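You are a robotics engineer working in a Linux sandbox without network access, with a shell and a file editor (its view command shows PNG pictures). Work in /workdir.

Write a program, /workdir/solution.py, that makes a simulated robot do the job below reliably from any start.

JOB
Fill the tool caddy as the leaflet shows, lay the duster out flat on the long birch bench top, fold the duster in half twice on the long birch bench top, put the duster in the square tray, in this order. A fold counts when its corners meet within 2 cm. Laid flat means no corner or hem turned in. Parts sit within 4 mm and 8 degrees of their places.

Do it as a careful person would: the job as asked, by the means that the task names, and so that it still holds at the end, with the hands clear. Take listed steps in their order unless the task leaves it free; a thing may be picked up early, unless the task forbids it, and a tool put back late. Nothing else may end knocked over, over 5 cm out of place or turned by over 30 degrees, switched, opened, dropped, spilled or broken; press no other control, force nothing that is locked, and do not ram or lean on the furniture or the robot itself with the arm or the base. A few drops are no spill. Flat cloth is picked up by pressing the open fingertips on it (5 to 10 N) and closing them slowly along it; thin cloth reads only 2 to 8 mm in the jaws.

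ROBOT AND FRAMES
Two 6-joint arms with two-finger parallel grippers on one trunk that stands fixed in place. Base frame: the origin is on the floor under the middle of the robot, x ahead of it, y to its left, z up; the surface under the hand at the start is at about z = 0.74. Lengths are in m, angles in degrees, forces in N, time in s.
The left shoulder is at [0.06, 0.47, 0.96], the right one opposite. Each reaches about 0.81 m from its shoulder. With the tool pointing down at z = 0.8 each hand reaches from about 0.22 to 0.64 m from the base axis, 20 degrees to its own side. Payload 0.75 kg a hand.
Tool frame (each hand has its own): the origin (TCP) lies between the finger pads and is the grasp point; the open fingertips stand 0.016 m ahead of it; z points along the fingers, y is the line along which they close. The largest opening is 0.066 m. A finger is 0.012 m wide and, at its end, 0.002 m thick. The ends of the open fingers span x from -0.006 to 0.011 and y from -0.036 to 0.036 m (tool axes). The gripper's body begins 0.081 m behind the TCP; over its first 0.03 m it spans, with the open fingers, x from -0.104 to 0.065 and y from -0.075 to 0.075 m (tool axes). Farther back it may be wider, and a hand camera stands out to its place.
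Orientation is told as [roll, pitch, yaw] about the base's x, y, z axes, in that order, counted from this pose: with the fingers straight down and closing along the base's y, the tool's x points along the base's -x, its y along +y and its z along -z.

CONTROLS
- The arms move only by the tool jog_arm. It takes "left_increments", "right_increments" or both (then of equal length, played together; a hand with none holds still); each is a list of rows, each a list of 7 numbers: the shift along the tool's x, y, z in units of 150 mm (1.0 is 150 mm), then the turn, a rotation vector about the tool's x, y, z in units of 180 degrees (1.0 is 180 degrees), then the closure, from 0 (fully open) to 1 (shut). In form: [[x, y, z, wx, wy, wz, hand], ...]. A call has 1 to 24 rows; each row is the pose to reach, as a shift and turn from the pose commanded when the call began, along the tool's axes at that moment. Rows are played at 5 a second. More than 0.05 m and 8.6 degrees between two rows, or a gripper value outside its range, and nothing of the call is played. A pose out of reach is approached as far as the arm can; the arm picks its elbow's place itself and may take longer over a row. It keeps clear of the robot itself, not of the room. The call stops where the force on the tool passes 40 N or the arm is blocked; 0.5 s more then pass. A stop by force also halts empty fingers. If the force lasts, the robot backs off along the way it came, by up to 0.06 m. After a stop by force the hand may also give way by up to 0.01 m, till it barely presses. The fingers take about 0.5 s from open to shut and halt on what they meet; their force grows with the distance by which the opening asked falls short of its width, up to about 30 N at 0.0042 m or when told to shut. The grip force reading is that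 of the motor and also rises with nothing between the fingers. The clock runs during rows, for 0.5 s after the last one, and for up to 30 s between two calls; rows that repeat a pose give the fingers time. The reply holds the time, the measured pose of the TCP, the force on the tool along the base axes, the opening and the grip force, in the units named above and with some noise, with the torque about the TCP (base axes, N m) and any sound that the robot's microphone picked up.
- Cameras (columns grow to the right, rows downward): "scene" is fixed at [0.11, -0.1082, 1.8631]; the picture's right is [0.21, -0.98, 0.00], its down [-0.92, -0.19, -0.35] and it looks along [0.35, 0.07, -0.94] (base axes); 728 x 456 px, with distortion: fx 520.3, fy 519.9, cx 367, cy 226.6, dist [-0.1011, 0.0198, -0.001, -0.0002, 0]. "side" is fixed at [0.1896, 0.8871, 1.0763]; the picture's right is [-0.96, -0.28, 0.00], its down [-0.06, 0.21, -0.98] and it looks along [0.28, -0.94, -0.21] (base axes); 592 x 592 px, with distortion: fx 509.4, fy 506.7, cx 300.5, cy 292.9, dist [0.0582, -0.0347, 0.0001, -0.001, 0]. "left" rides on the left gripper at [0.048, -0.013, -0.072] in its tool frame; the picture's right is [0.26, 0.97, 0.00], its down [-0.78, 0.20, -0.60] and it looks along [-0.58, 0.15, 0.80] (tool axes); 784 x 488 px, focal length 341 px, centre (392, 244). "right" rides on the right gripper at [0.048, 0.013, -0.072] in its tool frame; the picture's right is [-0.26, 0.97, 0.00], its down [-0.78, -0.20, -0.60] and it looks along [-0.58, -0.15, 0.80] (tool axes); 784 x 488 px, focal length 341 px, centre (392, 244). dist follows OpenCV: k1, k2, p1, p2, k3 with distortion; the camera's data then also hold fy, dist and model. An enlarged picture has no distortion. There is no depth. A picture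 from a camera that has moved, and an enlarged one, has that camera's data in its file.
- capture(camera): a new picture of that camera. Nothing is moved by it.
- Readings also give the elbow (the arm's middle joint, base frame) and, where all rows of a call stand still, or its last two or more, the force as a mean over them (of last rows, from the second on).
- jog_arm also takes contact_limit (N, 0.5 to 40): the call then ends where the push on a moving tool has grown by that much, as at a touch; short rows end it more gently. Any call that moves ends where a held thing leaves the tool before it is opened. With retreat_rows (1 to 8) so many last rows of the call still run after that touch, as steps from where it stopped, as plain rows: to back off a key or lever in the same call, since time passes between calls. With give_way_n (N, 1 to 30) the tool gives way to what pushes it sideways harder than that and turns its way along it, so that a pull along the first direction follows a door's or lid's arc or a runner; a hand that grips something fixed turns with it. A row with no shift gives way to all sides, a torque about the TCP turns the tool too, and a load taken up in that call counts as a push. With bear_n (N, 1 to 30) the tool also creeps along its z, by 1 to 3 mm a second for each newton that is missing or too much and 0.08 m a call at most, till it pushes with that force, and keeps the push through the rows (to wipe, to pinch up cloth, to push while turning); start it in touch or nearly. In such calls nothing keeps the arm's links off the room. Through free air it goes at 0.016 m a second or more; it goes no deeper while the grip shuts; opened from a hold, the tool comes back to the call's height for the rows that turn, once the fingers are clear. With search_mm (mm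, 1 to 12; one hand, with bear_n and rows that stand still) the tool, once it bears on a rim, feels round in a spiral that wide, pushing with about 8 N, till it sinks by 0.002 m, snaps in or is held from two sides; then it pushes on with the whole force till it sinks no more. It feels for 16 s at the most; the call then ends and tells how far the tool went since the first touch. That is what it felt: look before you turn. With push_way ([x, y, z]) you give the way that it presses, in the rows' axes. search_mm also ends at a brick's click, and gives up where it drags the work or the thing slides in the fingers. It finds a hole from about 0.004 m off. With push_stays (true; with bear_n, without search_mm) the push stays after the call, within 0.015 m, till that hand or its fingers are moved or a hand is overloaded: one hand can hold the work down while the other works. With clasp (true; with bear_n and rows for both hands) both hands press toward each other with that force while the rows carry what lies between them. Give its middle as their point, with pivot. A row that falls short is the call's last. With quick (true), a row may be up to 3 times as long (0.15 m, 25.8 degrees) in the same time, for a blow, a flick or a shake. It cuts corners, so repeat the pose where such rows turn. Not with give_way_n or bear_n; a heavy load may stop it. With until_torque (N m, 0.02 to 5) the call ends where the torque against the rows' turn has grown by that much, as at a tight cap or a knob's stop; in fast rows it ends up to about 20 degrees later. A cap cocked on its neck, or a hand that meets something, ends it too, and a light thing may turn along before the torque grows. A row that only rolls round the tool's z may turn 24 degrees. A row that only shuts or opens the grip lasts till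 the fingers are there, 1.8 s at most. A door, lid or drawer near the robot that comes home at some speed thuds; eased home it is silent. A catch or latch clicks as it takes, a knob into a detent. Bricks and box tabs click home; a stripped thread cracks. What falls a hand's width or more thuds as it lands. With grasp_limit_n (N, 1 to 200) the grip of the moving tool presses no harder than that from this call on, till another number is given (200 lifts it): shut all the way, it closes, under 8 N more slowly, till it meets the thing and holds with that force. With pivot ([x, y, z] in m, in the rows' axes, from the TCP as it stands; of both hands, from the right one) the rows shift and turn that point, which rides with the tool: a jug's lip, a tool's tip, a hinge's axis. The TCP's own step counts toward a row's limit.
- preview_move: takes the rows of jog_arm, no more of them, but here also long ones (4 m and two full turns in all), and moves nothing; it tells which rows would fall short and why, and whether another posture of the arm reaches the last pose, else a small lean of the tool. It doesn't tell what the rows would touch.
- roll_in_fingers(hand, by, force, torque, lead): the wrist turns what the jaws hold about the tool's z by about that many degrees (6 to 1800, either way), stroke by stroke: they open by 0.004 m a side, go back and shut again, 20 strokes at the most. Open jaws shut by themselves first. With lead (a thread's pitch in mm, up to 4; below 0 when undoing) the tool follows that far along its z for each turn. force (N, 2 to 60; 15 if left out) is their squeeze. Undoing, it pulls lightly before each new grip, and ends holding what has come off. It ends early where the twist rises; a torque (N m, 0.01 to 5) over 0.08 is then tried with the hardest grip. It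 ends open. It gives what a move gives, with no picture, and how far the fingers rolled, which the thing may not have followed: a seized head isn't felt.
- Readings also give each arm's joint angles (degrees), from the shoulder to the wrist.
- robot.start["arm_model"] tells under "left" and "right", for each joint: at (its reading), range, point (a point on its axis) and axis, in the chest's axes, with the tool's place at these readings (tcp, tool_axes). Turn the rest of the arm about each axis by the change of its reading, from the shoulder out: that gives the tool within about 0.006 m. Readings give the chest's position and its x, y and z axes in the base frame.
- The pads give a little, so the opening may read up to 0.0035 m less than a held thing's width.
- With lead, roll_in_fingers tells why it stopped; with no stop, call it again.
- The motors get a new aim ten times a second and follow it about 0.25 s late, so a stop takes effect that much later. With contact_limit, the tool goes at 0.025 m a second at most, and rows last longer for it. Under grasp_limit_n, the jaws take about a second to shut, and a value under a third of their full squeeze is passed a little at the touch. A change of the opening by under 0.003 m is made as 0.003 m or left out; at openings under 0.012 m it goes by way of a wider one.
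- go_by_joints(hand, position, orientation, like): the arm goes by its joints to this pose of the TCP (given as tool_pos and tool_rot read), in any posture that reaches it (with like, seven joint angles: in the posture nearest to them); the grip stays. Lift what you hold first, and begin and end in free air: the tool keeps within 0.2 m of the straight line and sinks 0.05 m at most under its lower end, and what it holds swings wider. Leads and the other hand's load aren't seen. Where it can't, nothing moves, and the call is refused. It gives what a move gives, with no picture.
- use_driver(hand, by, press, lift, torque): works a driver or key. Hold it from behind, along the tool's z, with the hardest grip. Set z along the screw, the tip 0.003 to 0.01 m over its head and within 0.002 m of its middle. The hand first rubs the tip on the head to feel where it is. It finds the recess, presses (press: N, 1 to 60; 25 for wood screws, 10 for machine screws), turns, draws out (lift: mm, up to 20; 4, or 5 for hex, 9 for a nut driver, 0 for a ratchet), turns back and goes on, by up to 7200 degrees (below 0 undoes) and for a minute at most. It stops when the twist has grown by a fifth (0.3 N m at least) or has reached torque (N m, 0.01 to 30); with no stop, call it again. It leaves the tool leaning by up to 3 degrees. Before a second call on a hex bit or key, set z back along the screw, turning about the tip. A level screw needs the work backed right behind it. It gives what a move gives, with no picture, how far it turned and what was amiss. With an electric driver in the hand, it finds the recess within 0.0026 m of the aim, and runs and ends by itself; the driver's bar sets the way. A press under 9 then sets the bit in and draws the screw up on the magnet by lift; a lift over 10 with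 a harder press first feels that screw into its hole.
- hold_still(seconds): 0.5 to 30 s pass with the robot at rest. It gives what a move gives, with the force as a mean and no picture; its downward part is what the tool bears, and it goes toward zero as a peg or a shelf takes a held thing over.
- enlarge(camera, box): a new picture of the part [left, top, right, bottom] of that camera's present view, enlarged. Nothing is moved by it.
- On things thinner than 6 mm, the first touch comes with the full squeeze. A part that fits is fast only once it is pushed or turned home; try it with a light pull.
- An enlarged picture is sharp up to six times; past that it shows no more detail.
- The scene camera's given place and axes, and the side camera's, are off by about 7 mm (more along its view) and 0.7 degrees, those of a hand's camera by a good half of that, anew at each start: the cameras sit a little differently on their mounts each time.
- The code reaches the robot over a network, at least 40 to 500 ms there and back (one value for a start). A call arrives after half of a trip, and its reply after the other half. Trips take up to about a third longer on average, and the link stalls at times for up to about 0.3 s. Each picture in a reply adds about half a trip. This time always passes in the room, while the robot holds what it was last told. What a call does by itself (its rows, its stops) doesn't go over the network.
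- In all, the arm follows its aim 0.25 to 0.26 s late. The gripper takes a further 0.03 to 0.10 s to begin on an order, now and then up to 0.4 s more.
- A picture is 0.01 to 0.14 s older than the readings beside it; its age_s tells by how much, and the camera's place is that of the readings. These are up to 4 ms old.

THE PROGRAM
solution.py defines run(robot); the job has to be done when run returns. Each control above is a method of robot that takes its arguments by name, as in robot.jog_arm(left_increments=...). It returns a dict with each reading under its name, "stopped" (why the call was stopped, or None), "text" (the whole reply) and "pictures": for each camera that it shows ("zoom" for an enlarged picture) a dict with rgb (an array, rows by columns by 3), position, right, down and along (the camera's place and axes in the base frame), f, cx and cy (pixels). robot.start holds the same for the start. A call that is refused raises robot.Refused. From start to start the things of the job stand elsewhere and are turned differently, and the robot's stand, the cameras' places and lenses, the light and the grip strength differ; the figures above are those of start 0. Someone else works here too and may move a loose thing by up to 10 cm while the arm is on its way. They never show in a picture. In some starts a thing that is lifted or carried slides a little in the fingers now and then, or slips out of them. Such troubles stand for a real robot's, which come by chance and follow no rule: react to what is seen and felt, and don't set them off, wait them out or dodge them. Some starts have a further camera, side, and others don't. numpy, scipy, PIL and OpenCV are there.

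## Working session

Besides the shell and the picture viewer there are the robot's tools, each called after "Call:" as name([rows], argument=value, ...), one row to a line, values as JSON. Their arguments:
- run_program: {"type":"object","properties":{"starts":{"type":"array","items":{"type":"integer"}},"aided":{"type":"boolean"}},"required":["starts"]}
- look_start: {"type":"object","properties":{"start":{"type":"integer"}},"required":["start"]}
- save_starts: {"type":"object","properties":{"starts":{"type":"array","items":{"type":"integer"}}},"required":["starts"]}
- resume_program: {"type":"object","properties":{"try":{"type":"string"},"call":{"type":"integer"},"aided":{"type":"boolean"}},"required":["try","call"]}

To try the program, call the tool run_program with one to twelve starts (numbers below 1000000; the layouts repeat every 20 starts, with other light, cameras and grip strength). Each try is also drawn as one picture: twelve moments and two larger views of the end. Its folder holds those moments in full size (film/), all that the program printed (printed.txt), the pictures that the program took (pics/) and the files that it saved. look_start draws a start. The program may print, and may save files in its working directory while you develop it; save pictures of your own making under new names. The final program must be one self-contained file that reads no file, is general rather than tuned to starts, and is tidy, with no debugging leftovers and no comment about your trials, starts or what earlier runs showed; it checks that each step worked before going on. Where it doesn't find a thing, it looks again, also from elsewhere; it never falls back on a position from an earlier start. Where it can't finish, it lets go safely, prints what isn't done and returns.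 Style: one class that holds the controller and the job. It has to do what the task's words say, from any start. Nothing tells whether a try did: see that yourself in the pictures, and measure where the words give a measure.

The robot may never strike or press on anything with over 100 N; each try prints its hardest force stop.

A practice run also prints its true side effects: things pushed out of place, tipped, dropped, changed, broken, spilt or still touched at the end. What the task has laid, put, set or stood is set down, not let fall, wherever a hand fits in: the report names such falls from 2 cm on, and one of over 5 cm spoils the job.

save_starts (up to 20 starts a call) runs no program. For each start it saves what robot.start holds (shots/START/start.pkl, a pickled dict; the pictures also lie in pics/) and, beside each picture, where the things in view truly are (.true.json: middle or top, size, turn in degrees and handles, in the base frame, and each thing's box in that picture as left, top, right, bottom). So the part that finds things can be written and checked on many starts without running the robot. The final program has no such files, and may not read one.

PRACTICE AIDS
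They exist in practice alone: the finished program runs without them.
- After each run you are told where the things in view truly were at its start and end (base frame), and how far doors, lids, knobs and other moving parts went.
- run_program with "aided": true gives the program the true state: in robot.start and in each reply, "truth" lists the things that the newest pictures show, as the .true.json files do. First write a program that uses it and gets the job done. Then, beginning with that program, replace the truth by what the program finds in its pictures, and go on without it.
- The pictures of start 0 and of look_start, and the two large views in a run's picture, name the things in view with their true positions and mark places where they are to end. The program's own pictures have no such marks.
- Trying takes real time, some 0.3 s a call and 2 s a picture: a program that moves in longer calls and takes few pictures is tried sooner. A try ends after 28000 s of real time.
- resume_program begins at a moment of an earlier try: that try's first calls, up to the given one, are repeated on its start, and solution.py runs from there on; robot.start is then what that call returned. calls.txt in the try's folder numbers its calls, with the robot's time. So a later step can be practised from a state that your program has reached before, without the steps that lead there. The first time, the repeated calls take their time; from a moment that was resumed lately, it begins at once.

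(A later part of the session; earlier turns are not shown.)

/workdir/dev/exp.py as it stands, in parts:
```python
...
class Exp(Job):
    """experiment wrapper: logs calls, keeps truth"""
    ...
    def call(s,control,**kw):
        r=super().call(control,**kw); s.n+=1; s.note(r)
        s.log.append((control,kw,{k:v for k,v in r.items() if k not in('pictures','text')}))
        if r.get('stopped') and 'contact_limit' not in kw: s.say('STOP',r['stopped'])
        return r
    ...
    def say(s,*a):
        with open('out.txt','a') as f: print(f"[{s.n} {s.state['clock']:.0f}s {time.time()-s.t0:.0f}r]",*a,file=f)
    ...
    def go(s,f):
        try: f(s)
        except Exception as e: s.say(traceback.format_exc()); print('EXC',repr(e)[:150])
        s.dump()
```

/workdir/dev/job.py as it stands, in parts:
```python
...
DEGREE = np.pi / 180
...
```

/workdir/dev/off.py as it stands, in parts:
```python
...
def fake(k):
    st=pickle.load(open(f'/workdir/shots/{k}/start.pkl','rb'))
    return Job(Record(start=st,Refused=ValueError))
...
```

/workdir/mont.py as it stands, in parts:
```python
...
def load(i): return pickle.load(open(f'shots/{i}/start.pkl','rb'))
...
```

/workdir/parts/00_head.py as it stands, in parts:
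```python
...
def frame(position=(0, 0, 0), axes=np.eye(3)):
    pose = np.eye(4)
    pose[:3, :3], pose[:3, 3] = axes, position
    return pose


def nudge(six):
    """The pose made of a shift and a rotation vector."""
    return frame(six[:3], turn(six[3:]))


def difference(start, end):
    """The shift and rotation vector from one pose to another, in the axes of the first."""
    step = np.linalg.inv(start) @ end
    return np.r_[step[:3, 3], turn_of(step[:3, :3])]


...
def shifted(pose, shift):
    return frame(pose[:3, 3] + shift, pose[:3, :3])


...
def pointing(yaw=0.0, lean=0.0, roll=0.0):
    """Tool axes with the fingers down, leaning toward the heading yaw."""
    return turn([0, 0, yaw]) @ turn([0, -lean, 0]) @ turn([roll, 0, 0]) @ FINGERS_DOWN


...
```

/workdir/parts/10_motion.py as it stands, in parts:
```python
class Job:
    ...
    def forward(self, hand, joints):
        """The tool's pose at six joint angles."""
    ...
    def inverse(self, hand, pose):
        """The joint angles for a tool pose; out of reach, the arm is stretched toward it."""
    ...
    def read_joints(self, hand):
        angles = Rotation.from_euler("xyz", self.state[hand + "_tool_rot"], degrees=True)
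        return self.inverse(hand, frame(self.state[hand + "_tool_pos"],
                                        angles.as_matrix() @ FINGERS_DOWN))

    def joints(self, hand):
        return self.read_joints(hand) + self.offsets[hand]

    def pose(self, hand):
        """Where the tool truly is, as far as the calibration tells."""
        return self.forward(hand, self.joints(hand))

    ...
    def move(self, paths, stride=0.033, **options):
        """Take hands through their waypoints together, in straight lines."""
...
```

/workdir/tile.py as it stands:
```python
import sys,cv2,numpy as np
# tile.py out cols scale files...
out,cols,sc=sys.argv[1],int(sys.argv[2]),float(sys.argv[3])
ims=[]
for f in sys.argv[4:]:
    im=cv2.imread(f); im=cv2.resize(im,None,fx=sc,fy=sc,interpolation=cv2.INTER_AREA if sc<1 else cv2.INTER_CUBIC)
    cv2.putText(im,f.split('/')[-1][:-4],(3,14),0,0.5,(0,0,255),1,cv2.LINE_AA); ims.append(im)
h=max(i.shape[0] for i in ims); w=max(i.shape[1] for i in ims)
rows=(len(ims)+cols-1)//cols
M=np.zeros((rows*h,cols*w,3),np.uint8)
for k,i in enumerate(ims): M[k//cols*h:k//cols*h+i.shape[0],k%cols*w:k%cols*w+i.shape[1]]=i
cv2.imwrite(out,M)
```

Call:
run_program(starts=[0,7,8,15], aided=true)

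```text
start 0: the program ran to its end; ended at 85 s after 55 calls; force stops 0; side effects: none; picture: runs/007_start0/film.png
truly, at the start (base frame, m): parts tube middle [0.394, 0.044, 0.783], turned 16.0 degrees; parts tube middle [0.456, 0.061, 0.783], turned 40.0 degrees; parts tube middle [0.456, 0.205, 0.783], turned 17.0 degrees; parts tube middle [0.387, 0.169, 0.783], turned -112.0 degrees; gear oil dropper middle [0.342, 0.16, 0.789], turned -168.0 degrees; round pin punch middle [0.43, 0.13, 0.791], turned -90.0 degrees; duster middle [0.494, -0.188, 0.756], its own corners [[0.578, -0.139, 0.741], [0.59, -0.223, 0.748], [0.405, -0.196, 0.741], [0.432, -0.128, 0.741]], 27% lying open; long birch bench top top [0.67, -0.16, 0.74], turned -90.0 degrees; square tray top [0.413, -0.469, 0.744], turned -93.0 degrees; tool caddy middle [0.535, 0.13, 0.766], turned -90.0 degrees; caddy board middle [0.45, 0.13, 0.744], turned -90.0 degrees
truly, at the end (base frame, m): parts tube middle [0.394, 0.044, 0.783], turned 16.0 degrees; parts tube middle [0.456, 0.061, 0.783], turned 40.0 degrees; parts tube middle [0.456, 0.205, 0.783], turned 17.0 degrees; parts tube middle [0.387, 0.169, 0.783], turned -112.0 degrees; gear oil dropper middle [0.342, 0.16, 0.789], turned -168.0 degrees; round pin punch middle [0.43, 0.13, 0.791], turned -90.0 degrees; duster middle [0.494, -0.188, 0.756], its own corners [[0.578, -0.139, 0.741], [0.59, -0.223, 0.748], [0.405, -0.196, 0.741], [0.432, -0.128, 0.741]], 27% lying open; long birch bench top top [0.67, -0.16, 0.74], turned -90.0 degrees; square tray top [0.413, -0.469, 0.744], turned -93.0 degrees

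start 7: the program ran to its end; ended at 34 s after 19 calls; force stops 0; side effects: none; picture: runs/007_start7/film.png
truly, at the start (base frame, m): parts tube middle [0.443, 0.181, 0.783], turned -153.0 degrees; parts tube middle [0.352, 0.246, 0.783], turned -158.0 degrees; parts tube middle [0.395, 0.219, 0.783], turned -91.0 degrees; parts tube middle [0.331, 0.319, 0.783], turned -7.0 degrees; gear oil dropper middle [0.426, 0.307, 0.789], turned 170.0 degrees; round pin punch middle [0.43, 0.23, 0.791], turned -90.0 degrees; duster middle [0.395, -0.046, 0.755], its own corners [[0.454, 0.007, 0.741], [0.491, -0.063, 0.749], [0.304, -0.065, 0.741], [0.346, 0.037, 0.741]], 27% lying open; long birch bench top top [0.67, -0.06, 0.74], turned -90.0 degrees; square tray top [0.403, -0.341, 0.744], turned -84.0 degrees; caddy board middle [0.45, 0.23, 0.744], turned -90.0 degrees; tool caddy middle [0.535, 0.23, 0.766], turned -90.0 degrees; square tray middle [0.403, -0.341, 0.752], turned -84.0 degrees
truly, at the end (base frame, m): parts tube middle [0.443, 0.181, 0.783], turned -153.0 degrees; parts tube middle [0.352, 0.246, 0.783], turned -158.0 degrees; parts tube middle [0.395, 0.219, 0.783], turned -91.0 degrees; parts tube middle [0.331, 0.319, 0.783], turned -7.0 degrees; gear oil dropper middle [0.426, 0.307, 0.789], turned 170.0 degrees; round pin punch middle [0.43, 0.23, 0.791], turned -90.0 degrees; duster middle [0.395, -0.046, 0.755], its own corners [[0.454, 0.007, 0.741], [0.491, -0.063, 0.749], [0.304, -0.065, 0.741], [0.346, 0.037, 0.741]], 27% lying open; long birch bench top top [0.67, -0.06, 0.74], turned -90.0 degrees; square tray top [0.403, -0.341, 0.744], turned -84.0 degrees; caddy board middle [0.45, 0.23, 0.744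], turned -90.0 degrees; tool caddy middle [0.535, 0.23, 0.766], turned -90.0 degrees; square tray middle [0.403, -0.341, 0.752], turned -84.0 degrees
EXC RuntimeError("the left hand's camera did not see the caddy")

start 8: the program ran to its end; ended at 98 s after 55 calls; force stops 0; side effects: none; picture: runs/007_start8/film.png
truly, at the start (base frame, m): parts tube middle [0.401, -0.006, 0.783], turned 46.0 degrees; parts tube middle [0.343, -0.087, 0.753], turned 0.0 degrees; parts tube middle [0.346, 0.003, 0.783], turned -117.0 degrees; parts tube middle [0.382, 0.097, 0.783], turned 54.0 degrees; gear oil dropper middle [0.375, 0.147, 0.789], turned 102.0 degrees; round pin punch middle [0.43, 0.08, 0.791], turned -90.0 degrees; duster middle [0.524, -0.227, 0.756], its own corners [[0.589, -0.19, 0.741], [0.619, -0.264, 0.745], [0.446, -0.213, 0.741], [0.498, -0.139, 0.741]], 25% lying open; long birch bench top top [0.67, -0.21, 0.74], turned -90.0 degrees; square tray top [0.413, -0.492, 0.744], turned -94.0 degrees; caddy board middle [0.45, 0.08, 0.744], turned -90.0 degrees; tool caddy middle [0.535, 0.08, 0.766], turned -90.0 degrees
truly, at the end (base frame, m): parts tube middle [0.401, -0.006, 0.783], turned 46.0 degrees; parts tube middle [0.343, -0.087, 0.753], turned 0.0 degrees; parts tube middle [0.346, 0.003, 0.783], turned -117.0 degrees; parts tube middle [0.382, 0.097, 0.783], turned 54.0 degrees; gear oil dropper middle [0.375, 0.147, 0.789], turned 102.0 degrees; round pin punch middle [0.43, 0.08, 0.791], turned -90.0 degrees; duster middle [0.524, -0.227, 0.756], its own corners [[0.589, -0.19, 0.741], [0.619, -0.264, 0.745], [0.446, -0.213, 0.741], [0.498, -0.139, 0.741]], 25% lying open; long birch bench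 top top [0.67, -0.21, 0.74], turned -90.0 degrees; square tray top [0.413, -0.492, 0.744], turned -94.0 degrees

start 15: the program ran to its end; ended at 97 s after 55 calls; force stops 0; side effects: none; picture: runs/007_start15/film.png
truly, at the start (base frame, m): parts tube middle [0.342, 0.026, 0.783], turned 41.0 degrees; parts tube middle [0.408, 0.056, 0.783], turned 52.0 degrees; parts tube middle [0.397, 0.187, 0.783], turned 45.0 degrees; parts tube middle [0.336, 0.124, 0.783], turned -142.0 degrees; gear oil dropper middle [0.306, 0.189, 0.789], turned 144.0 degrees; round pin punch middle [0.38, 0.13, 0.791], turned -90.0 degrees; duster middle [0.373, -0.152, 0.756], its own corners [[0.437, -0.13, 0.741], [0.472, -0.191, 0.754], [0.26, -0.169, 0.741], [0.294, -0.119, 0.746]], 25% lying open; long birch bench top top [0.62, -0.16, 0.74], turned -90.0 degrees; square tray top [0.384, -0.467, 0.744], turned -90.0 degrees; tool caddy middle [0.485, 0.13, 0.766], turned -90.0 degrees; caddy board middle [0.4, 0.13, 0.744], turned -90.0 degrees
truly, at the end (base frame, m): parts tube middle [0.342, 0.026, 0.783], turned 41.0 degrees; parts tube middle [0.408, 0.056, 0.783], turned 52.0 degrees; parts tube middle [0.397, 0.187, 0.783], turned 45.0 degrees; parts tube middle [0.336, 0.124, 0.783], turned -142.0 degrees; gear oil dropper middle [0.306, 0.189, 0.789], turned 144.0 degrees; round pin punch middle [0.38, 0.13, 0.791], turned -90.0 degrees; duster middle [0.373, -0.152, 0.756], its own corners [[0.437, -0.13, 0.741], [0.472, -0.191, 0.754], [0.26, -0.169, 0.741], [0.294, -0.119, 0.746]], 25% lying open; long birch bench top top [0.62, -0.16, 0.74], turned -90.0 degrees; square tray top [0.384, -0.467, 0.744], turned -90.0 degrees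; caddy board middle [0.4, 0.13, 0.744], turned -90.0 degrees
```

```bash
cd /workdir && for k in 0 8 15; do cat runs/007_start$k/out.txt; done; head -3 runs/007_start7/out.txt; python tile.py v/a.png 4 0.55 $(ls runs/007_start7/pics/*.png | grep -v 000_)
```

```text
[1 4s 2r] parked
[3 4s 4r] caddy [ 8.4 -2.6] -0.49990914515603835 [36 36 34 36 36]
[19 31s 27r] left 8 caddy [-2.7 -1. ] 0.12 [-0.   0.  -0.3  0.4  1.1 -1.6] [-2.8 -0.9  2.   6.   0.1  0.9] 
 [0.5 1.6 1.4 1.4 0.8 0.8 2.  1.2]
[25 39s 32r] red tube [ 0.2  1.9 -3.3  0.9] [ 2.3  1.  -2.1  0.2] [-1.2  0.3 -6.4  0.5] [-1.4  0.8 -3.3  0.7] [ 0.2  0.1 -0.2  0.4] [ 0.1 -1.   2.2  0.5]
[31 45s 36r] yellow tube [ 2.9 -0.8  2.8  0.9] [0.  1.  1.7 0.3] [-0.6 -0.1  1.3  0.2] [-1.3  0.1  1.5  0.2] [0.  0.2 2.2 0.2] [ 0.8 -0.4  2.2  0.5]
[37 50s 39r] blue tube [-3.5 -0.4 -2.5  0.3] [-0.2 -2.2  0.4  0.5] [ 2.6 -1.5 -0.3  0.4] [-0.5  0.5 -3.2  0.6] [-0.7  1.1 -2.5  0.5] [ 0.2  0.8 -0.1  0.1]
[54 80s 63r] right 16 caddy [-2.2 -0.5] 0.25 [ 0.2  0.2 -0.3 -0.3  0.5  4.4] [-0.4  0.3  6.2 -4.3 -0.   0.8] 
 [0.5 1.6 1.4 1.4 0.8 0.8 2.1 1.  0.3 0.7 0.3 0.9 0.8 0.6 0.7 0.4]
[55 85s 66r] [  1.3   6.1  -5.5   3.   -3.9 -12.3]
[55 85s 66r] MARK cal
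[1 4s 3r] parked
[3 4s 5r] caddy [3.3 9.9] 0.7611039025377041 [36 36 36 36 36]
[19 37s 31r] left 9 caddy [7.5 5.1] 0.46 [-0.3  0.   0.  -0.6 -1.2  0.2] [-1.  -3.4  4.4 -3.8  2.9  2.3] 
 [0.1 1.  1.6 1.  1.2 0.9 0.7 1.3 1.4]
[25 46s 38r] red tube [-0.1  1.  -2.9  0.7] [ 0.4 -0.8  0.8  0.2] [-0.  -1.1 -4.3  0.2] [-0.   1.  -3.6  0.5] [ 0.1 -0.3  1.5  0.2] [-0.1 -0.3 -2.4  0.3]
[31 53s 42r] yellow tube [-0.4  0.7  4.4  0.6] [0.  1.1 3.  0.4] [-2.2 -1.8  3.1  0.7] [-1.   0.1 -0.5  0.2] [ 1.2 -0.6  0.6  0.1] [ 1.4 -0.6  0.4  0.1]
[37 60s 46r] blue tube [-1.2 -0.9 -2.5  0.5] [ 2.2 -1.1 -0.9  0.3] [ 1.3  1.9 -5.6  0.4] [-1.9 -0.8 -0.9  0.4] [-0.9 -1.1  0.5  0.1] [ 1.1 -0.6  1.7  0.4]
[54 93s 72r] right 17 caddy [6.4 4. ] 0.21 [-0.7  0.1 -0.5  2.7 -1.8  1.2] [-1.6 -1.1 -3.2  2.5  7.1  5.5] 
 [0.2 1.  1.6 0.9 1.4 0.9 0.7 1.2 1.5 1.1 1.2 2.2 0.4 1.2 0.5 1.9 1. ]
[55 98s 74r] [ 0.8 -1.   2.  12.8  2.5  9.3]
[55 98s 74r] MARK cal
[1 4s 2r] parked
[3 4s 4r] caddy [-0.5 -9.7] -0.2274741997118841 [36 36 36 36 36]
[19 37s 30r] left 6 caddy [ 0.  -4.2] -0.42 [ 0.5  0.1 -0.7  0.1  0.2  0.6] [ 1.1  0.7 -1.3 -0.6 -1.5 -1.4] 
 [0.4 1.2 1.1 0.8 1.5 2.2]
[25 47s 35r] red tube [-1.5 -1.5 -0.9  0.8] [-0.8 -1.4  0.4  0.3] [ 0.6 -1.   0.5  0.4] [ 1.6  0.2 -1.6  0.3] [ 0.8  1.1 -2.1  0.3] [-0.3  0.8 -2.2  0.3]
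[31 54s 40r] yellow tube [ 0.5 -2.3 -1.   0.5] [-0.7  0.1  1.5  0.4] [-1.6  0.9  0.9  0.2] [-0.4  0.2  0.7  0.2] [ 1.  -0.2  1.2  0.6] [ 0.5 -0.9  0.6  0.3]
[37 61s 44r] blue tube [-0.7  4.  -1.6  0.4] [ 0.6 -2.  -0.1  0.4] [ 2.2 -4.1  0.7  0.6] [-0.9 -1.2 -4.4  0.3] [ 0.5  1.6 -0.7  0.5] [0.6 2.4 0.1 0.5]
[54 92s 68r] right 12 caddy [ 1.2 -2.9] -0.22 [ 0.6  0.  -0.1 -2.3  0.3  0.8] [ 1.1  1.2 -7.5  2.7  0.8  0.6] 
 [0.6 1.2 1.1 0.8 1.5 2.2 0.6 0.5 0.6 0.7 0.7 0.9]
[55 97s 70r] [ 4.8 -0.3 -7.4 15.4 10.  -2.1]
[55 97s 70r] MARK cal
[1 4s 2r] parked
[3 4s 4r] caddy [-12.7 -10. ] -0.07401337850636808 [36 36 36 36 36]
[19 34s 29r] Traceback (most recent call last):
```

View /workdir/v/a.png

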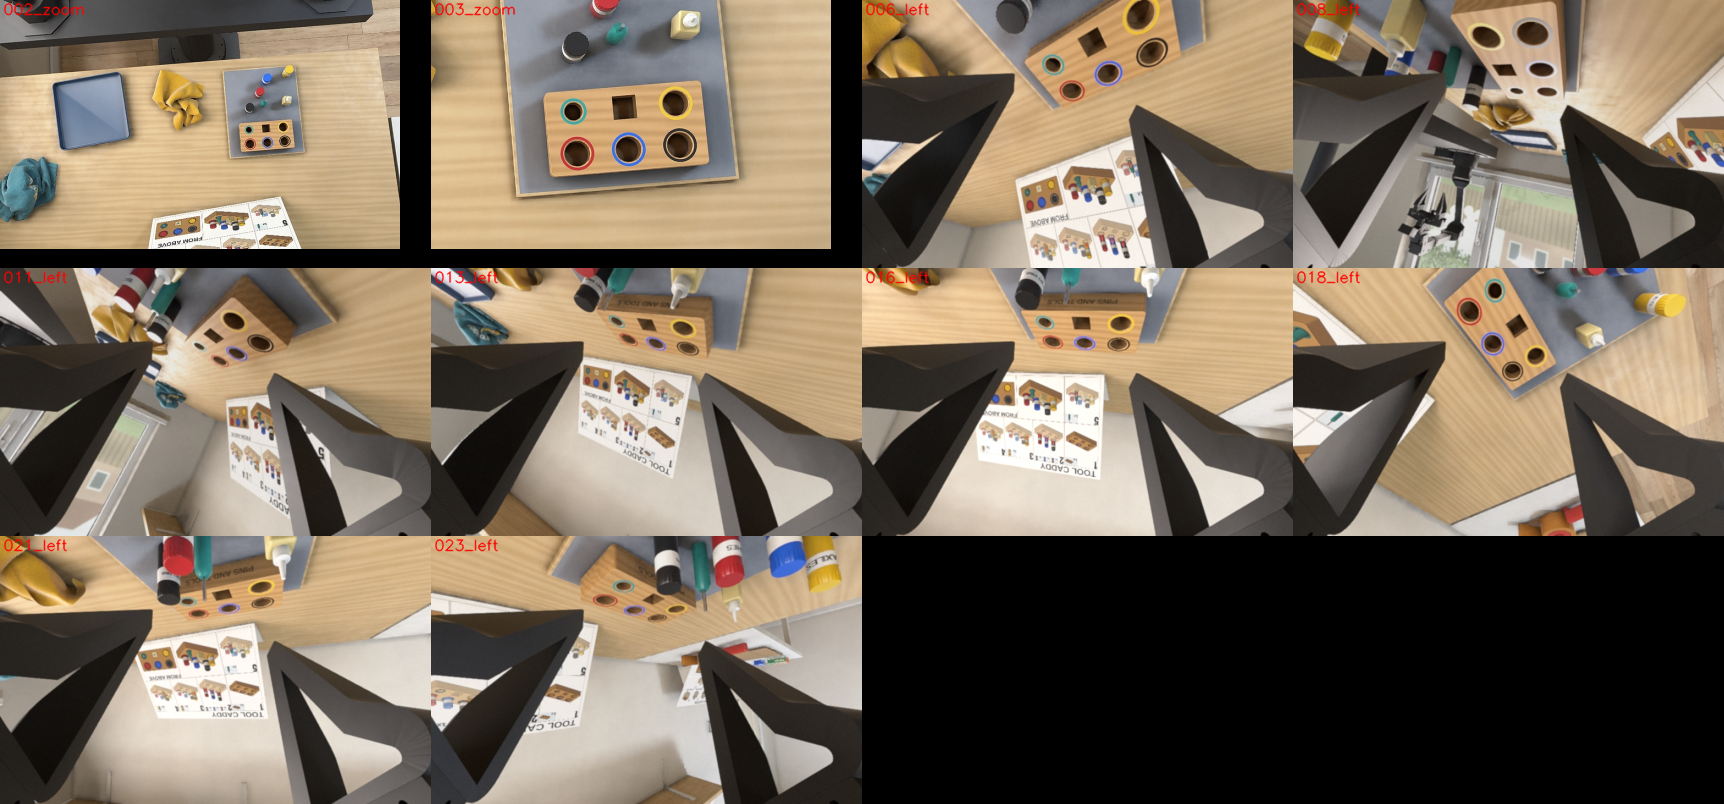

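```bash
cd /workdir && head -12 runs/007_start7/calls.txt | cut -c1-150; cat > t2.py <<'EOF'
from dev.off import *
np.set_printoptions(precision=2,suppress=True,linewidth=220)
for k in (0,15):
    log,views,keep=pickle.load(open(f'runs/007_start{k}/log.pkl','rb'))
    j=fake(k); h='left'; cmd=j.forward(h,j.read_joints(h)); qp=j.read_joints(h); cp=qp
    for i,(c,kw,r) in enumerate(log[:37]):
        if c!='jog_arm': continue
        j.state=r
        if h+'_increments' in kw:
            row=np.array(kw[h+'_increments'][-1]); cmd=cmd@nudge(np.r_[row[:3]*.15,row[3:6]*np.pi])
            q=j.read_joints(h); qc=j.inverse(h,cmd)
            if i>18: print(i,len(kw[h+'_increments']),'dcmd',np.degrees(qc-cp),'dq',np.degrees(q-qp),'lead',np.degrees(qc-q),r['left_wrist_force'])
            qp,cp=q,qc
EOF
python t2.py
```

```text
1 4.1 s jog_arm
2 4.2 s enlarge
3 4.7 s enlarge
4 8.4 s jog_arm
5 8.5 s capture
6 12.8 s jog_arm
7 12.9 s capture
8 15.9 s jog_arm
9 16.1 s capture
10 18.8 s jog_arm
11 19.0 s capture
12 21.3 s jog_arm
19 14 dcmd [-17.38  23.13 -28.57  29.87  -6.91 -99.6 ] dq [ -17.85   22.12  -28.86   30.41   -6.63 -100.26] lead [-0.21 -0.03  0.05  0.59 -0.44 -0.28] [-10.8, 8.9, 0.3]
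20 1 dcmd [ 0.63 -1.12  0.78 -0.68 -0.71  0.55] dq [ 0.05  0.01 -0.05 -0.39 -0.63  0.27] lead [ 0.37 -1.16  0.88  0.29 -0.53  0.  ] [8.2, -6.8, 0.5]
21 1 dcmd [ 0.27 -0.46  0.47 -0.3  -0.07  0.29] dq [ 0.32 -0.05  0.82 -0.3  -0.33  0.14] lead [ 0.32 -1.57  0.54  0.29 -0.26  0.15] [12.7, -9.9, -0.8]
22 1 dcmd [-0.19 -0.42 -0.74 -0.    0.27  0.15] dq [-0.03 -0.15 -0.39  0.07  0.73 -0.1 ] lead [ 0.17 -1.84  0.19  0.21 -0.73  0.4 ] [1.8, -0.7, -4.7]
23 1 dcmd [-0.05 -0.27  0.2  -0.08 -0.47  0.25] dq [ 0.03 -0.15 -0.15 -0.31 -0.28  0.74] lead [ 0.08 -1.96  0.53  0.44 -0.92 -0.1 ] [1.2, -1.8, -3.4]
24 1 dcmd [-0.18 -0.11  0.55  0.29 -0.19 -0.51] dq [-0.04 -0.36  0.37  0.48 -0.56 -0.61] lead [-0.05 -1.7   0.72  0.25 -0.55  0.  ] [12.0, -11.2, -1.0]
25 5 dcmd [ -7.64 -20.36  36.34   4.95 -15.91 -10.11] dq [ -7.61 -20.37  36.03   4.78 -16.05  -9.75] lead [-0.09 -1.7   1.04  0.42 -0.41 -0.36] [8.4, -6.4, -2.1]
26 1 dcmd [ 0.65  0.2   0.25 -0.65  0.44  0.31] dq [ 0.19 -0.28  0.53 -0.82  0.24  0.2 ] lead [ 0.37 -1.22  0.76  0.58 -0.21 -0.25] [8.4, -3.4, -2.8]
27 1 dcmd [ 0.05  0.9  -0.76  0.28  0.2   0.04] dq [ 0.02  0.09 -0.1   0.5   0.12 -0.21] lead [ 0.4  -0.41  0.1   0.36 -0.13 -0.  ] [-1.1, 1.2, -0.5]
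28 1 dcmd [ 0.02  0.24 -0.18 -0.3   0.09  0.24] dq [ 0.03 -0.06 -0.02 -0.04  0.27  0.06] lead [ 0.39 -0.11 -0.06  0.09 -0.31  0.18] [-4.9, 3.0, 0.0]
29 1 dcmd [-0.02  0.3  -0.16 -0.27 -0.28  0.19] dq [ 0.06  0.07 -0.24 -0.64  0.05  0.48] lead [ 0.31  0.12  0.01  0.47 -0.65 -0.11] [-6.5, 5.7, 1.6]
30 1 dcmd [-0.26  0.23  0.3   0.39 -0.24 -0.31] dq [-0.04  0.01  0.11  0.24 -0.52 -0.05] lead [ 0.09  0.33  0.2   0.61 -0.36 -0.37] [-3.1, 2.8, 1.9]
31 4 dcmd [  2.84  12.91 -22.43  -2.09   9.67   3.92] dq [  2.76  12.54 -20.88  -1.71   8.63   3.44] lead [ 0.17  0.7  -1.36  0.24  0.68  0.11] [-7.9, 6.2, -0.1]
32 1 dcmd [-0.64  0.46 -1.36  0.12  1.04  0.06] dq [-0.04  0.91 -2.38  0.02  2.07  0.22] lead [-0.43  0.26 -0.34  0.34 -0.35 -0.04] [-11.3, 5.5, 0.6]
33 1 dcmd [-0.19 -1.11  1.07  0.06 -1.06 -0.28] dq [-0.2  -0.    0.37 -0.04 -1.17  0.03] lead [-0.42 -0.85  0.36  0.44 -0.24 -0.36] [8.1, -5.9, 0.3]
34 1 dcmd [ 0.03 -0.45  0.67  0.1   0.28 -0.19] dq [ 0.01 -0.07  0.46  0.02  0.52 -0.18] lead [-0.4  -1.23  0.57  0.52 -0.48 -0.37] [7.9, -5.9, -2.8]
35 1 dcmd [-0.   -0.38  0.21  0.04 -0.39 -0.02] dq [-0.06 -0.21  0.26  0.09 -0.16 -0.21] lead [-0.35 -1.4   0.51  0.47 -0.71 -0.18] [10.9, -8.9, -1.7]
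36 1 dcmd [ 0.23 -0.18 -0.22 -0.22 -0.24  0.29] dq [-0.03 -0.19 -0.01  0.02 -0.2   0.14] lead [-0.09 -1.39  0.31  0.23 -0.75 -0.03] [8.6, -4.4, -2.5]
19 14 dcmd [ -27.07   14.21  -20.46   37.6   -18.84 -110.15] dq [ -26.55   14.13  -20.68   37.66  -18.84 -109.3 ] lead [-0.3   0.44 -0.53  0.56 -0.07 -0.77] [-8.8, 7.6, -1.4]
20 1 dcmd [-0.09 -0.43  0.29 -0.46 -0.29 -0.43] dq [-0.04  0.01 -0.28 -0.03  0.28 -0.75] lead [-0.36  0.    0.04  0.14 -0.63 -0.44] [-5.3, 4.4, 0.4]
21 1 dcmd [-0.05 -0.48  0.48 -0.43 -0.36  0.33] dq [-0.13  0.1  -0.16  0.04 -0.04 -0.32] lead [-0.28 -0.57  0.68 -0.32 -0.95  0.21] [-3.6, 1.1, -1.2]
22 1 dcmd [ 0.3  -0.21  0.51 -0.47 -0.31  0.67] dq [-0.02 -0.02  0.55 -0.57 -0.76  0.5 ] lead [ 0.04 -0.77  0.65 -0.23 -0.49  0.38] [7.7, -7.0, 0.6]
23 1 dcmd [ 0.34 -0.2  -0.11  0.28  0.45  0.15] dq [ 0.04 -0.03  0.07 -0.2   0.3   0.36] lead [ 0.34 -0.94  0.48  0.26 -0.35  0.17] [3.6, -1.9, -1.2]
24 1 dcmd [ 0.05 -0.17 -0.37  0.31  0.15 -0.28] dq [ 0.08 -0.02 -0.01  0.09  0.22  0.09] lead [ 0.31 -1.1   0.12  0.48 -0.42 -0.21] [4.1, -4.0, -2.1]
25 5 dcmd [ -7.88 -18.91  32.58   4.55 -13.92  -9.7 ] dq [ -7.13 -18.72  31.8    4.54 -13.9   -9.16] lead [-0.44 -1.29  0.91  0.49 -0.45 -0.74] [7.6, -5.3, -2.2]
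26 1 dcmd [-0.11 -0.33  0.25 -0.34  0.28 -0.18] dq [-0.08 -0.71  0.63 -0.28 -0.12 -0.28] lead [-0.47 -0.92  0.53  0.43 -0.05 -0.64] [7.6, -5.4, -3.0]
27 1 dcmd [-0.02  1.1  -0.75 -0.06  0.35  0.29] dq [-0.04  0.04 -0.1   0.14  0.56 -0.25] lead [-0.44  0.14 -0.12  0.23 -0.26 -0.1 ] [-6.8, 4.6, -0.4]
28 1 dcmd [ 0.07  0.33 -0.28 -0.19 -0.28  0.34] dq [ 0.03  0.21 -0.25 -0.21 -0.06  0.2 ] lead [-0.41  0.26 -0.15  0.26 -0.48  0.04] [-6.9, 5.3, -0.1]
29 1 dcmd [-0.06  0.12 -0.03  0.1  -0.15  0.14] dq [-0.06  0.03 -0.03  0.02 -0.4   0.56] lead [-0.41  0.36 -0.16  0.33 -0.23 -0.38] [-3.4, 2.5, 1.6]
30 1 dcmd [ 0.2   0.09 -0.   -0.    0.28 -0.41] dq [ 0.03  0.1  -0.06  0.3   0.05 -0.59] lead [-0.24  0.35 -0.1   0.02  0.   -0.21] [-2.2, 0.4, 1.1]
31 4 dcmd [  2.74  11.87 -19.72  -1.66   8.1    3.29] dq [  1.97  11.64 -19.05  -1.42   8.07   2.6 ] lead [ 0.53  0.58 -0.76 -0.22  0.03  0.49] [-7.7, 6.7, 0.0]
32 1 dcmd [ 0.32  0.26 -0.67 -0.19  0.07  0.51] dq [ 0.53  0.75 -1.61 -0.53  0.89  0.76] lead [ 0.32  0.09  0.18  0.12 -0.8   0.23] [-7.4, 7.2, 0.9]
33 1 dcmd [-0.64 -1.11  0.98  0.35 -0.86 -0.28] dq [-0.01 -0.02  0.14  0.27 -1.04 -0.11] lead [-0.31 -1.    1.02  0.21 -0.61  0.06] [6.4, -5.5, 0.1]
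34 1 dcmd [-0.2  -0.47  0.8   0.08  0.28 -0.16] dq [-0.01 -0.01  0.84 -0.09 -0.02  0.07] lead [-0.5  -1.46  0.98  0.38 -0.31 -0.17] [8.2, -6.8, -2.3]
35 1 dcmd [-0.19 -0.47 -0.12  0.17  0.23 -0.23] dq [-0.47 -0.5   0.15  0.67  0.11 -0.39] lead [-0.22 -1.43  0.71 -0.12 -0.2  -0.01] [6.7, -6.7, -3.0]
36 1 dcmd [ 0.64  0.14 -0.63 -0.52  0.12  0.29] dq [ 0.17 -0.07 -0.07 -1.    0.29  0.26] lead [ 0.26 -1.22  0.15  0.36 -0.37  0.02] [2.5, -0.2, -3.3]
```

```bash
cd /workdir && cat > t2.py <<'EOF'
from dev.off import *
np.set_printoptions(precision=2,suppress=True,linewidth=220)
for k in (0,):
    log,views,keep=pickle.load(open(f'runs/007_start{k}/log.pkl','rb'))
    j=fake(k)
    for i,(c,kw,r) in enumerate(log[:26]):
        if 'left_tool_pos' not in r: print(i,c,list(r)); continue
        j.state=r
        h='right' if i<14 else 'left'
        print(i,c,r['clock'],r[h+'_tool_pos'],r[h+'_tool_rot'],r[h+'_joint angles'],np.degrees(j.read_joints(h))-np.array(r[h+'_joint angles'])[[0,1,3,4,5,6]])
EOF
python t2.py; ls runs/007_start7/pics | tr '\n' ' '
```

```text
0 jog_arm 4.1 [0.102, -0.223, 1.0364] [-0.5, -0.6, 79.8] [80.7, -20.7, 0.0, 115.6, -0.5, 84.6, 0.9] [ 0.01 -0.02  0.   -0.01 -0.07  0.06]
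1 enlarge ['stopped', '1.17 times; it has an f, cx and cy of its own', 'truth']
2 enlarge ['stopped', '3.43 times; it has an f, cx and cy of its own', 'truth']
3 jog_arm 8.5 [0.1018, -0.2235, 1.0359] [-0.5, -0.5, 80.0] [80.8, -20.7, 0.0, 115.7, -0.5, 84.6, 0.8] [-0.06 -0.05  0.02 -0.01 -0.07 -0.02]
4 capture ['stopped', 'taken', 'truth']
5 jog_arm 12.9 [0.1018, -0.224, 1.0356] [-0.5, -0.4, 80.0] [80.8, -20.8, 0.0, 115.8, -0.5, 84.6, 0.8] [-0.08  0.03 -0.   -0.01 -0.02 -0.04]
6 capture ['stopped', 'taken', 'truth']
7 jog_arm 15.8 [0.1016, -0.2242, 1.0355] [-0.5, -0.4, 80.1] [80.8, -20.8, 0.0, 115.8, -0.5, 84.6, 0.8] [-0.05 -0.01  0.05 -0.01 -0.03 -0.1 ]
8 capture ['stopped', 'taken', 'truth']
9 jog_arm 18.9 [0.1015, -0.2244, 1.0354] [-0.5, -0.4, 80.1] [80.8, -20.8, 0.0, 115.9, -0.5, 84.6, 0.7] [-0.03 -0.05  0.   -0.01 -0.04  0.02]
10 capture ['stopped', 'taken', 'truth']
11 jog_arm 22.2 [0.1014, -0.2245, 1.0353] [-0.5, -0.4, 80.1] [80.9, -20.9, 0.0, 115.9, -0.5, 84.6, 0.7] [-0.11  0.03  0.04 -0.01 -0.06  0.04]
12 capture ['stopped', 'taken', 'truth']
13 jog_arm 24.5 [0.1013, -0.2245, 1.0353] [-0.5, -0.4, 80.2] [80.9, -20.9, 0.0, 115.9, -0.5, 84.6, 0.7] [-0.09  0.02  0.04 -0.01 -0.06 -0.04]
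14 capture ['stopped', 'taken', 'truth']
15 jog_arm 28.5 [0.4553, 0.0396, 0.8907] [-1.3, -43.7, 41.5] [60.8, 62.5, 0.0, 29.5, -43.0, 95.7, 100.3] [ 0.05  0.13 -0.23 -0.09  0.12 -0.02]
16 capture ['stopped', 'taken', 'truth']
17 jog_arm 30.9 [0.4159, 0.0939, 0.9498] [-18.6, -26.8, 41.0] [57.0, 23.2, 0.0, 84.9, -32.8, 59.5, 107.3] [-0.05  0.05 -0.   -0.04  0.    0.1 ]
18 capture ['stopped', 'taken', 'truth']
19 jog_arm 34.7 [0.5577, 0.0741, 0.8893] [-0.8, -25.8, -32.8] [39.1, 45.3, 0.0, 56.2, -2.4, 52.8, 7.0] [-0.    0.07 -0.16 -0.03  0.07  0.14]
20 jog_arm 35.5 [0.5597, 0.0731, 0.8905] [-0.6, -26.5, -32.8] [39.2, 45.3, 0.0, 56.0, -2.9, 52.3, 7.4] [-0.05  0.08 -0.01  0.08 -0.05  0.01]
21 jog_arm 36.4 [0.5562, 0.0724, 0.8862] [-0.3, -26.1, -33.2] [39.4, 45.3, 0.0, 56.7, -3.1, 52.1, 7.5] [ 0.06  0.03  0.1  -0.02 -0.18  0.05]
22 jog_arm 37.2 [0.556, 0.0729, 0.8893] [-0.3, -25.9, -33.2] [39.5, 45.2, 0.0, 56.4, -3.1, 52.7, 7.5] [-0.07 -0.02  0.01  0.06 -0.05 -0.05]
23 jog_arm 38.2 [0.5576, 0.0722, 0.8924] [-0.4, -26.5, -32.6] [39.5, 45.0, 0.0, 56.3, -3.3, 52.4, 8.1] [-0.04  0.04 -0.04 -0.06 -0.03  0.1 ]
24 jog_arm 39.0 [0.5575, 0.0711, 0.8948] [-0.7, -27.0, -32.9] [39.5, 44.7, 0.0, 56.6, -2.9, 51.9, 7.6] [-0.08 -0.03  0.03  0.03 -0.08 -0.01]
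25 jog_arm 40.6 [0.5138, 0.1838, 0.8955] [-0.8, -27.3, -32.5] [31.8, 24.3, 0.0, 92.7, 1.9, 35.8, -2.1] [ 0.01  0.   -0.05  0.01 -0.03 -0.06]
000_left.json 000_left.png 000_right.json 000_right.png 000_scene.json 000_scene.png 000_side.json 000_side.png 002_zoom.json 002_zoom.png 003_zoom.json 003_zoom.png 006_left.json 006_left.png 008_left.json 008_left.png 011_left.json 011_left.png 013_left.json 013_left.png 016_left.json 016_left.png 018_left.json 018_left.png 021_left.json 021_left.png 023_left.json 023_left.png 
```

```bash
cd /workdir && cat > solution.py <<'EOF'
import sys; sys.path.insert(0,'/workdir/dev')
from exp import *
def main(s):
    np.set_printoptions(precision=2,suppress=True,linewidth=220)
    h='left'; g=frame([.53,.1,.93],pointing(-.6,.45)); s.move({h:[g,shifted(g,[0,0,-.03])]})
    def step(tag,dq,n=1,hold=0,**kw):
        q=s.joints(h); p=s.pose(h); dq=np.array(dq)*DEGREE
        rows=[]
        for f in list(np.arange(1,n+1)/n)+[1]*hold:
            d=difference(p,s.forward(h,q+f*dq)); rows.append([*(d[:3]/.15),*(d[3:]/np.pi),0.])
        s.call('jog_arm',left_increments=np.array(rows).tolist(),**kw)
        s.say(tag,(s.joints(h)-q-dq)/DEGREE,(s.pose(h)-s.forward(h,q+dq))[:3,3]*1000,s.state['left_wrist_force'])
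    for i in range(5): step('zero',[0]*6)
    for i in range(3): s.call('hold_still',seconds=1); s.say('hold',s.state['left_tool_pos'],s.state['left_tool_rot'])
    for i in range(8): step('q5',[0,0,0,0,.3,0])
    for i in range(6): step('q5 n3 h2',[0,0,0,0,.3,0],3,2)
    for i in range(6): step('q5 lim',[0,0,0,0,.3,0],1,0,contact_limit=30)
    for i in range(6): step('q1',[.15,0,0,0,0,0])
    for i in range(6): step('tiny',[0,0,0,0,-.03,0])
def run(robot): Exp(robot).go(main)
EOF
```

```text
(no output)
```

Call:
run_program(starts=[0], aided=true)

```text
start 0: the program ran to its end; ended at 43 s after 41 calls; force stops 0; side effects: none; picture: runs/008_start0/film.png
truly, at the start (base frame, m): parts tube middle [0.394, 0.044, 0.783], turned 16.0 degrees; parts tube middle [0.456, 0.061, 0.783], turned 40.0 degrees; parts tube middle [0.456, 0.205, 0.783], turned 17.0 degrees; parts tube middle [0.387, 0.169, 0.783], turned -112.0 degrees; gear oil dropper middle [0.342, 0.16, 0.789], turned -168.0 degrees; round pin punch middle [0.43, 0.13, 0.791], turned -90.0 degrees; duster middle [0.494, -0.188, 0.756], its own corners [[0.578, -0.139, 0.741], [0.59, -0.223, 0.748], [0.405, -0.196, 0.741], [0.432, -0.128, 0.741]], 27% lying open; long birch bench top top [0.67, -0.16, 0.74], turned -90.0 degrees; square tray top [0.413, -0.469, 0.744], turned -93.0 degrees; tool caddy middle [0.535, 0.13, 0.766], turned -90.0 degrees; caddy board middle [0.45, 0.13, 0.744], turned -90.0 degrees
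truly, at the end (base frame, m): parts tube middle [0.394, 0.044, 0.783], turned 16.0 degrees; parts tube middle [0.456, 0.061, 0.783], turned 40.0 degrees; parts tube middle [0.456, 0.205, 0.783], turned 17.0 degrees; parts tube middle [0.387, 0.169, 0.783], turned -112.0 degrees; gear oil dropper middle [0.342, 0.16, 0.789], turned -168.0 degrees; round pin punch middle [0.43, 0.13, 0.791], turned -90.0 degrees; duster middle [0.494, -0.188, 0.756], its own corners [[0.578, -0.139, 0.741], [0.59, -0.223, 0.748], [0.405, -0.196, 0.741], [0.432, -0.128, 0.741]], 27% lying open; long birch bench top top [0.67, -0.16, 0.74], turned -90.0 degrees; square tray top [0.413, -0.469, 0.744], turned -93.0 degrees; tool caddy middle [0.535, 0.13, 0.766], turned -90.0 degrees; caddy board middle [0.45, 0.13, 0.744], turned -90.0 degrees; caddy leaflet middle [0.856, -0.034, 0.873], turned -97.0 degrees
```

```bash
cd /workdir && cat runs/008_start0/out.txt | cut -d']' -f2-
```

```text
 zero [-0.01  0.    0.12  0.04 -0.23 -0.12] [ 0.1 -0.1 -0.5] [0.7, -0.1, 3.6]
 zero [ 0.01 -0.05  0.12 -0.01 -0.06  0.02] [-0.3  0.1 -0.1] [0.0, -0.1, 2.9]
 zero [-0.   -0.01  0.08 -0.   -0.07  0.  ] [-0.1  0.1 -0.3] [0.1, -0.4, 2.9]
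 zero [ 0.    0.05 -0.08  0.01  0.13 -0.01] [-0.1  0.  -0.2] [-0.4, 0.4, 2.9]
 zero [ 0.    0.05 -0.03 -0.   -0.02  0.  ] [ 0.1 -0.1 -0.3] [-0.1, 0.6, 2.7]
 hold [0.5276, 0.0994, 0.8955] [0.3, -25.3, -34.5]
 hold [0.5274, 0.0993, 0.8951] [0.3, -25.2, -34.5]
 hold [0.5273, 0.0993, 0.8948] [0.3, -25.2, -34.5]
 q5 [-0.02 -0.04  0.06  0.01  0.18 -0.12] [-0.49  0.67 -0.26] [-4.0, 3.5, 0.6]
 q5 [ 0.03  0.06  0.09 -0.03 -0.45  0.05] [ 0.51 -0.83 -0.57] [-0.2, 1.6, 1.1]
 q5 [-0.01  0.01 -0.03 -0.02  0.43 -0.  ] [-0.79  0.97 -0.47] [-6.1, 5.4, 1.1]
 q5 [-0.03  0.02 -0.02  0.14 -0.42 -0.12] [ 1.02 -0.93  0.42] [1.1, -0.8, 2.1]
 q5 [ 0.02 -0.01  0.01 -0.05  0.31  0.05] [-0.78  0.67 -0.38] [-2.4, 2.9, 1.0]
 q5 [ 0.02  0.16 -0.19 -0.04  0.43  0.04] [-0.58  0.36 -1.09] [-8.2, 7.6, 0.5]
 q5 [-0.    0.03 -0.07  0.02 -0.17 -0.02] [ 0.63 -0.54  0.3 ] [-2.9, 2.5, 2.4]
 q5 [-0.02  0.01  0.02  0.05 -0.04 -0.05] [ 0.03  0.06 -0.2 ] [-4.4, 4.3, 1.4]
 q5 n3 h2 [ 0.02 -0.   -0.01 -0.1   0.03  0.07] [0.03 0.06 0.09] [-3.4, 3.0, 0.8]
 q5 n3 h2 [-0.03  0.02  0.    0.11 -0.53 -0.09] [ 1.23 -1.14  0.49] [3.0, -2.1, 2.8]
 q5 n3 h2 [ 0.04  0.01 -0.07 -0.08  0.57  0.17] [-1.27  0.86 -0.41] [-5.2, 4.2, 0.1]
 q5 n3 h2 [-0.01  0.01  0.02  0.02 -0.53 -0.11] [ 1.23 -1.04  0.48] [3.2, -3.1, 0.9]
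 q5 n3 h2 [ 0.02  0.09 -0.21 -0.07  0.63  0.14] [-0.87  0.76 -0.42] [-4.3, 3.8, 0.9]
 q5 n3 h2 [-0.03  0.03 -0.01  0.08  0.18 -0.09] [-0.36  0.45 -0.43] [-6.9, 7.0, 0.1]
 q5 lim [-0.01  0.02 -0.03  0.   -0.29 -0.01] [ 0.84 -0.65  0.36] [-0.4, 0.9, 1.1]
 q5 lim [ 0.01 -0.04  0.1  -0.06  0.15  0.04] [-0.66  0.65 -0.34] [-6.1, 5.8, -0.3]
 q5 lim [-0.01  0.01  0.    0.03 -0.11 -0.03] [ 0.24 -0.25  0.05] [-2.8, 3.6, 1.1]
 q5 lim [ 0.01  0.01  0.02 -0.03 -0.52  0.03] [ 1.24 -1.05  0.45] [3.5, -4.0, 1.6]
 q5 lim [ 0.02  0.02  0.02 -0.03  0.47  0.03] [-1.36  0.95 -0.85] [-2.8, 1.6, 1.2]
 q5 lim [ 0.    0.01  0.01 -0.   -0.31  0.  ] [ 0.75 -0.65  0.24] [2.2, -2.0, 1.5]
 q1 [-0.2   0.05 -0.01  0.11  0.05 -0.31] [ 0.94  1.49 -0.5 ] [3.2, -3.7, 2.1]
 q1 [-0.1  -0.01  0.07 -0.02 -0.06  0.07] [ 0.54  0.89 -0.3 ] [3.3, -2.3, 0.6]
 q1 [-0.01 -0.06  0.19 -0.09 -0.02 -0.  ] [-0.36  0.78 -0.5 ] [-0.5, 0.7, 0.3]
 q1 [ 0.07  0.1  -0.19 -0.09  0.4   0.06] [-0.66 -0.02 -0.3 ] [-5.8, 4.4, 0.1]
 q1 [-0.16 -0.03  0.03  0.04 -0.01 -0.12] [0.84 1.18 0.1 ] [-7.1, 6.7, -1.0]
 q1 [ 0.05 -0.05  0.   -0.08  0.05  0.23] [-0.26 -0.12  0.4 ] [-5.2, 4.4, 1.3]
 tiny [-0.    0.04 -0.09  0.13  0.07 -0.08] [-0.07 -0.33  0.07] [-5.5, 4.0, 1.7]
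 tiny [ 0.01  0.01 -0.02 -0.    0.04  0.01] [-0.07 -0.03 -0.03] [-5.3, 4.6, 1.4]
 tiny [ 0.01  0.02 -0.02 -0.    0.03  0.01] [-0.07 -0.03 -0.13] [-5.8, 5.1, 0.0]
 tiny [ 0.01 -0.05  0.11 -0.02 -0.13  0.03] [-0.07 -0.03 -0.03] [-4.4, 4.0, -1.2]
 tiny [ 0.01  0.01 -0.02 -0.    0.04  0.01] [-0.07 -0.03 -0.03] [-4.3, 5.0, -0.2]
 tiny [ 0.02  0.02 -0.06 -0.01  0.07  0.02] [-0.07 -0.13  0.07] [-5.0, 4.5, 0.5]
```

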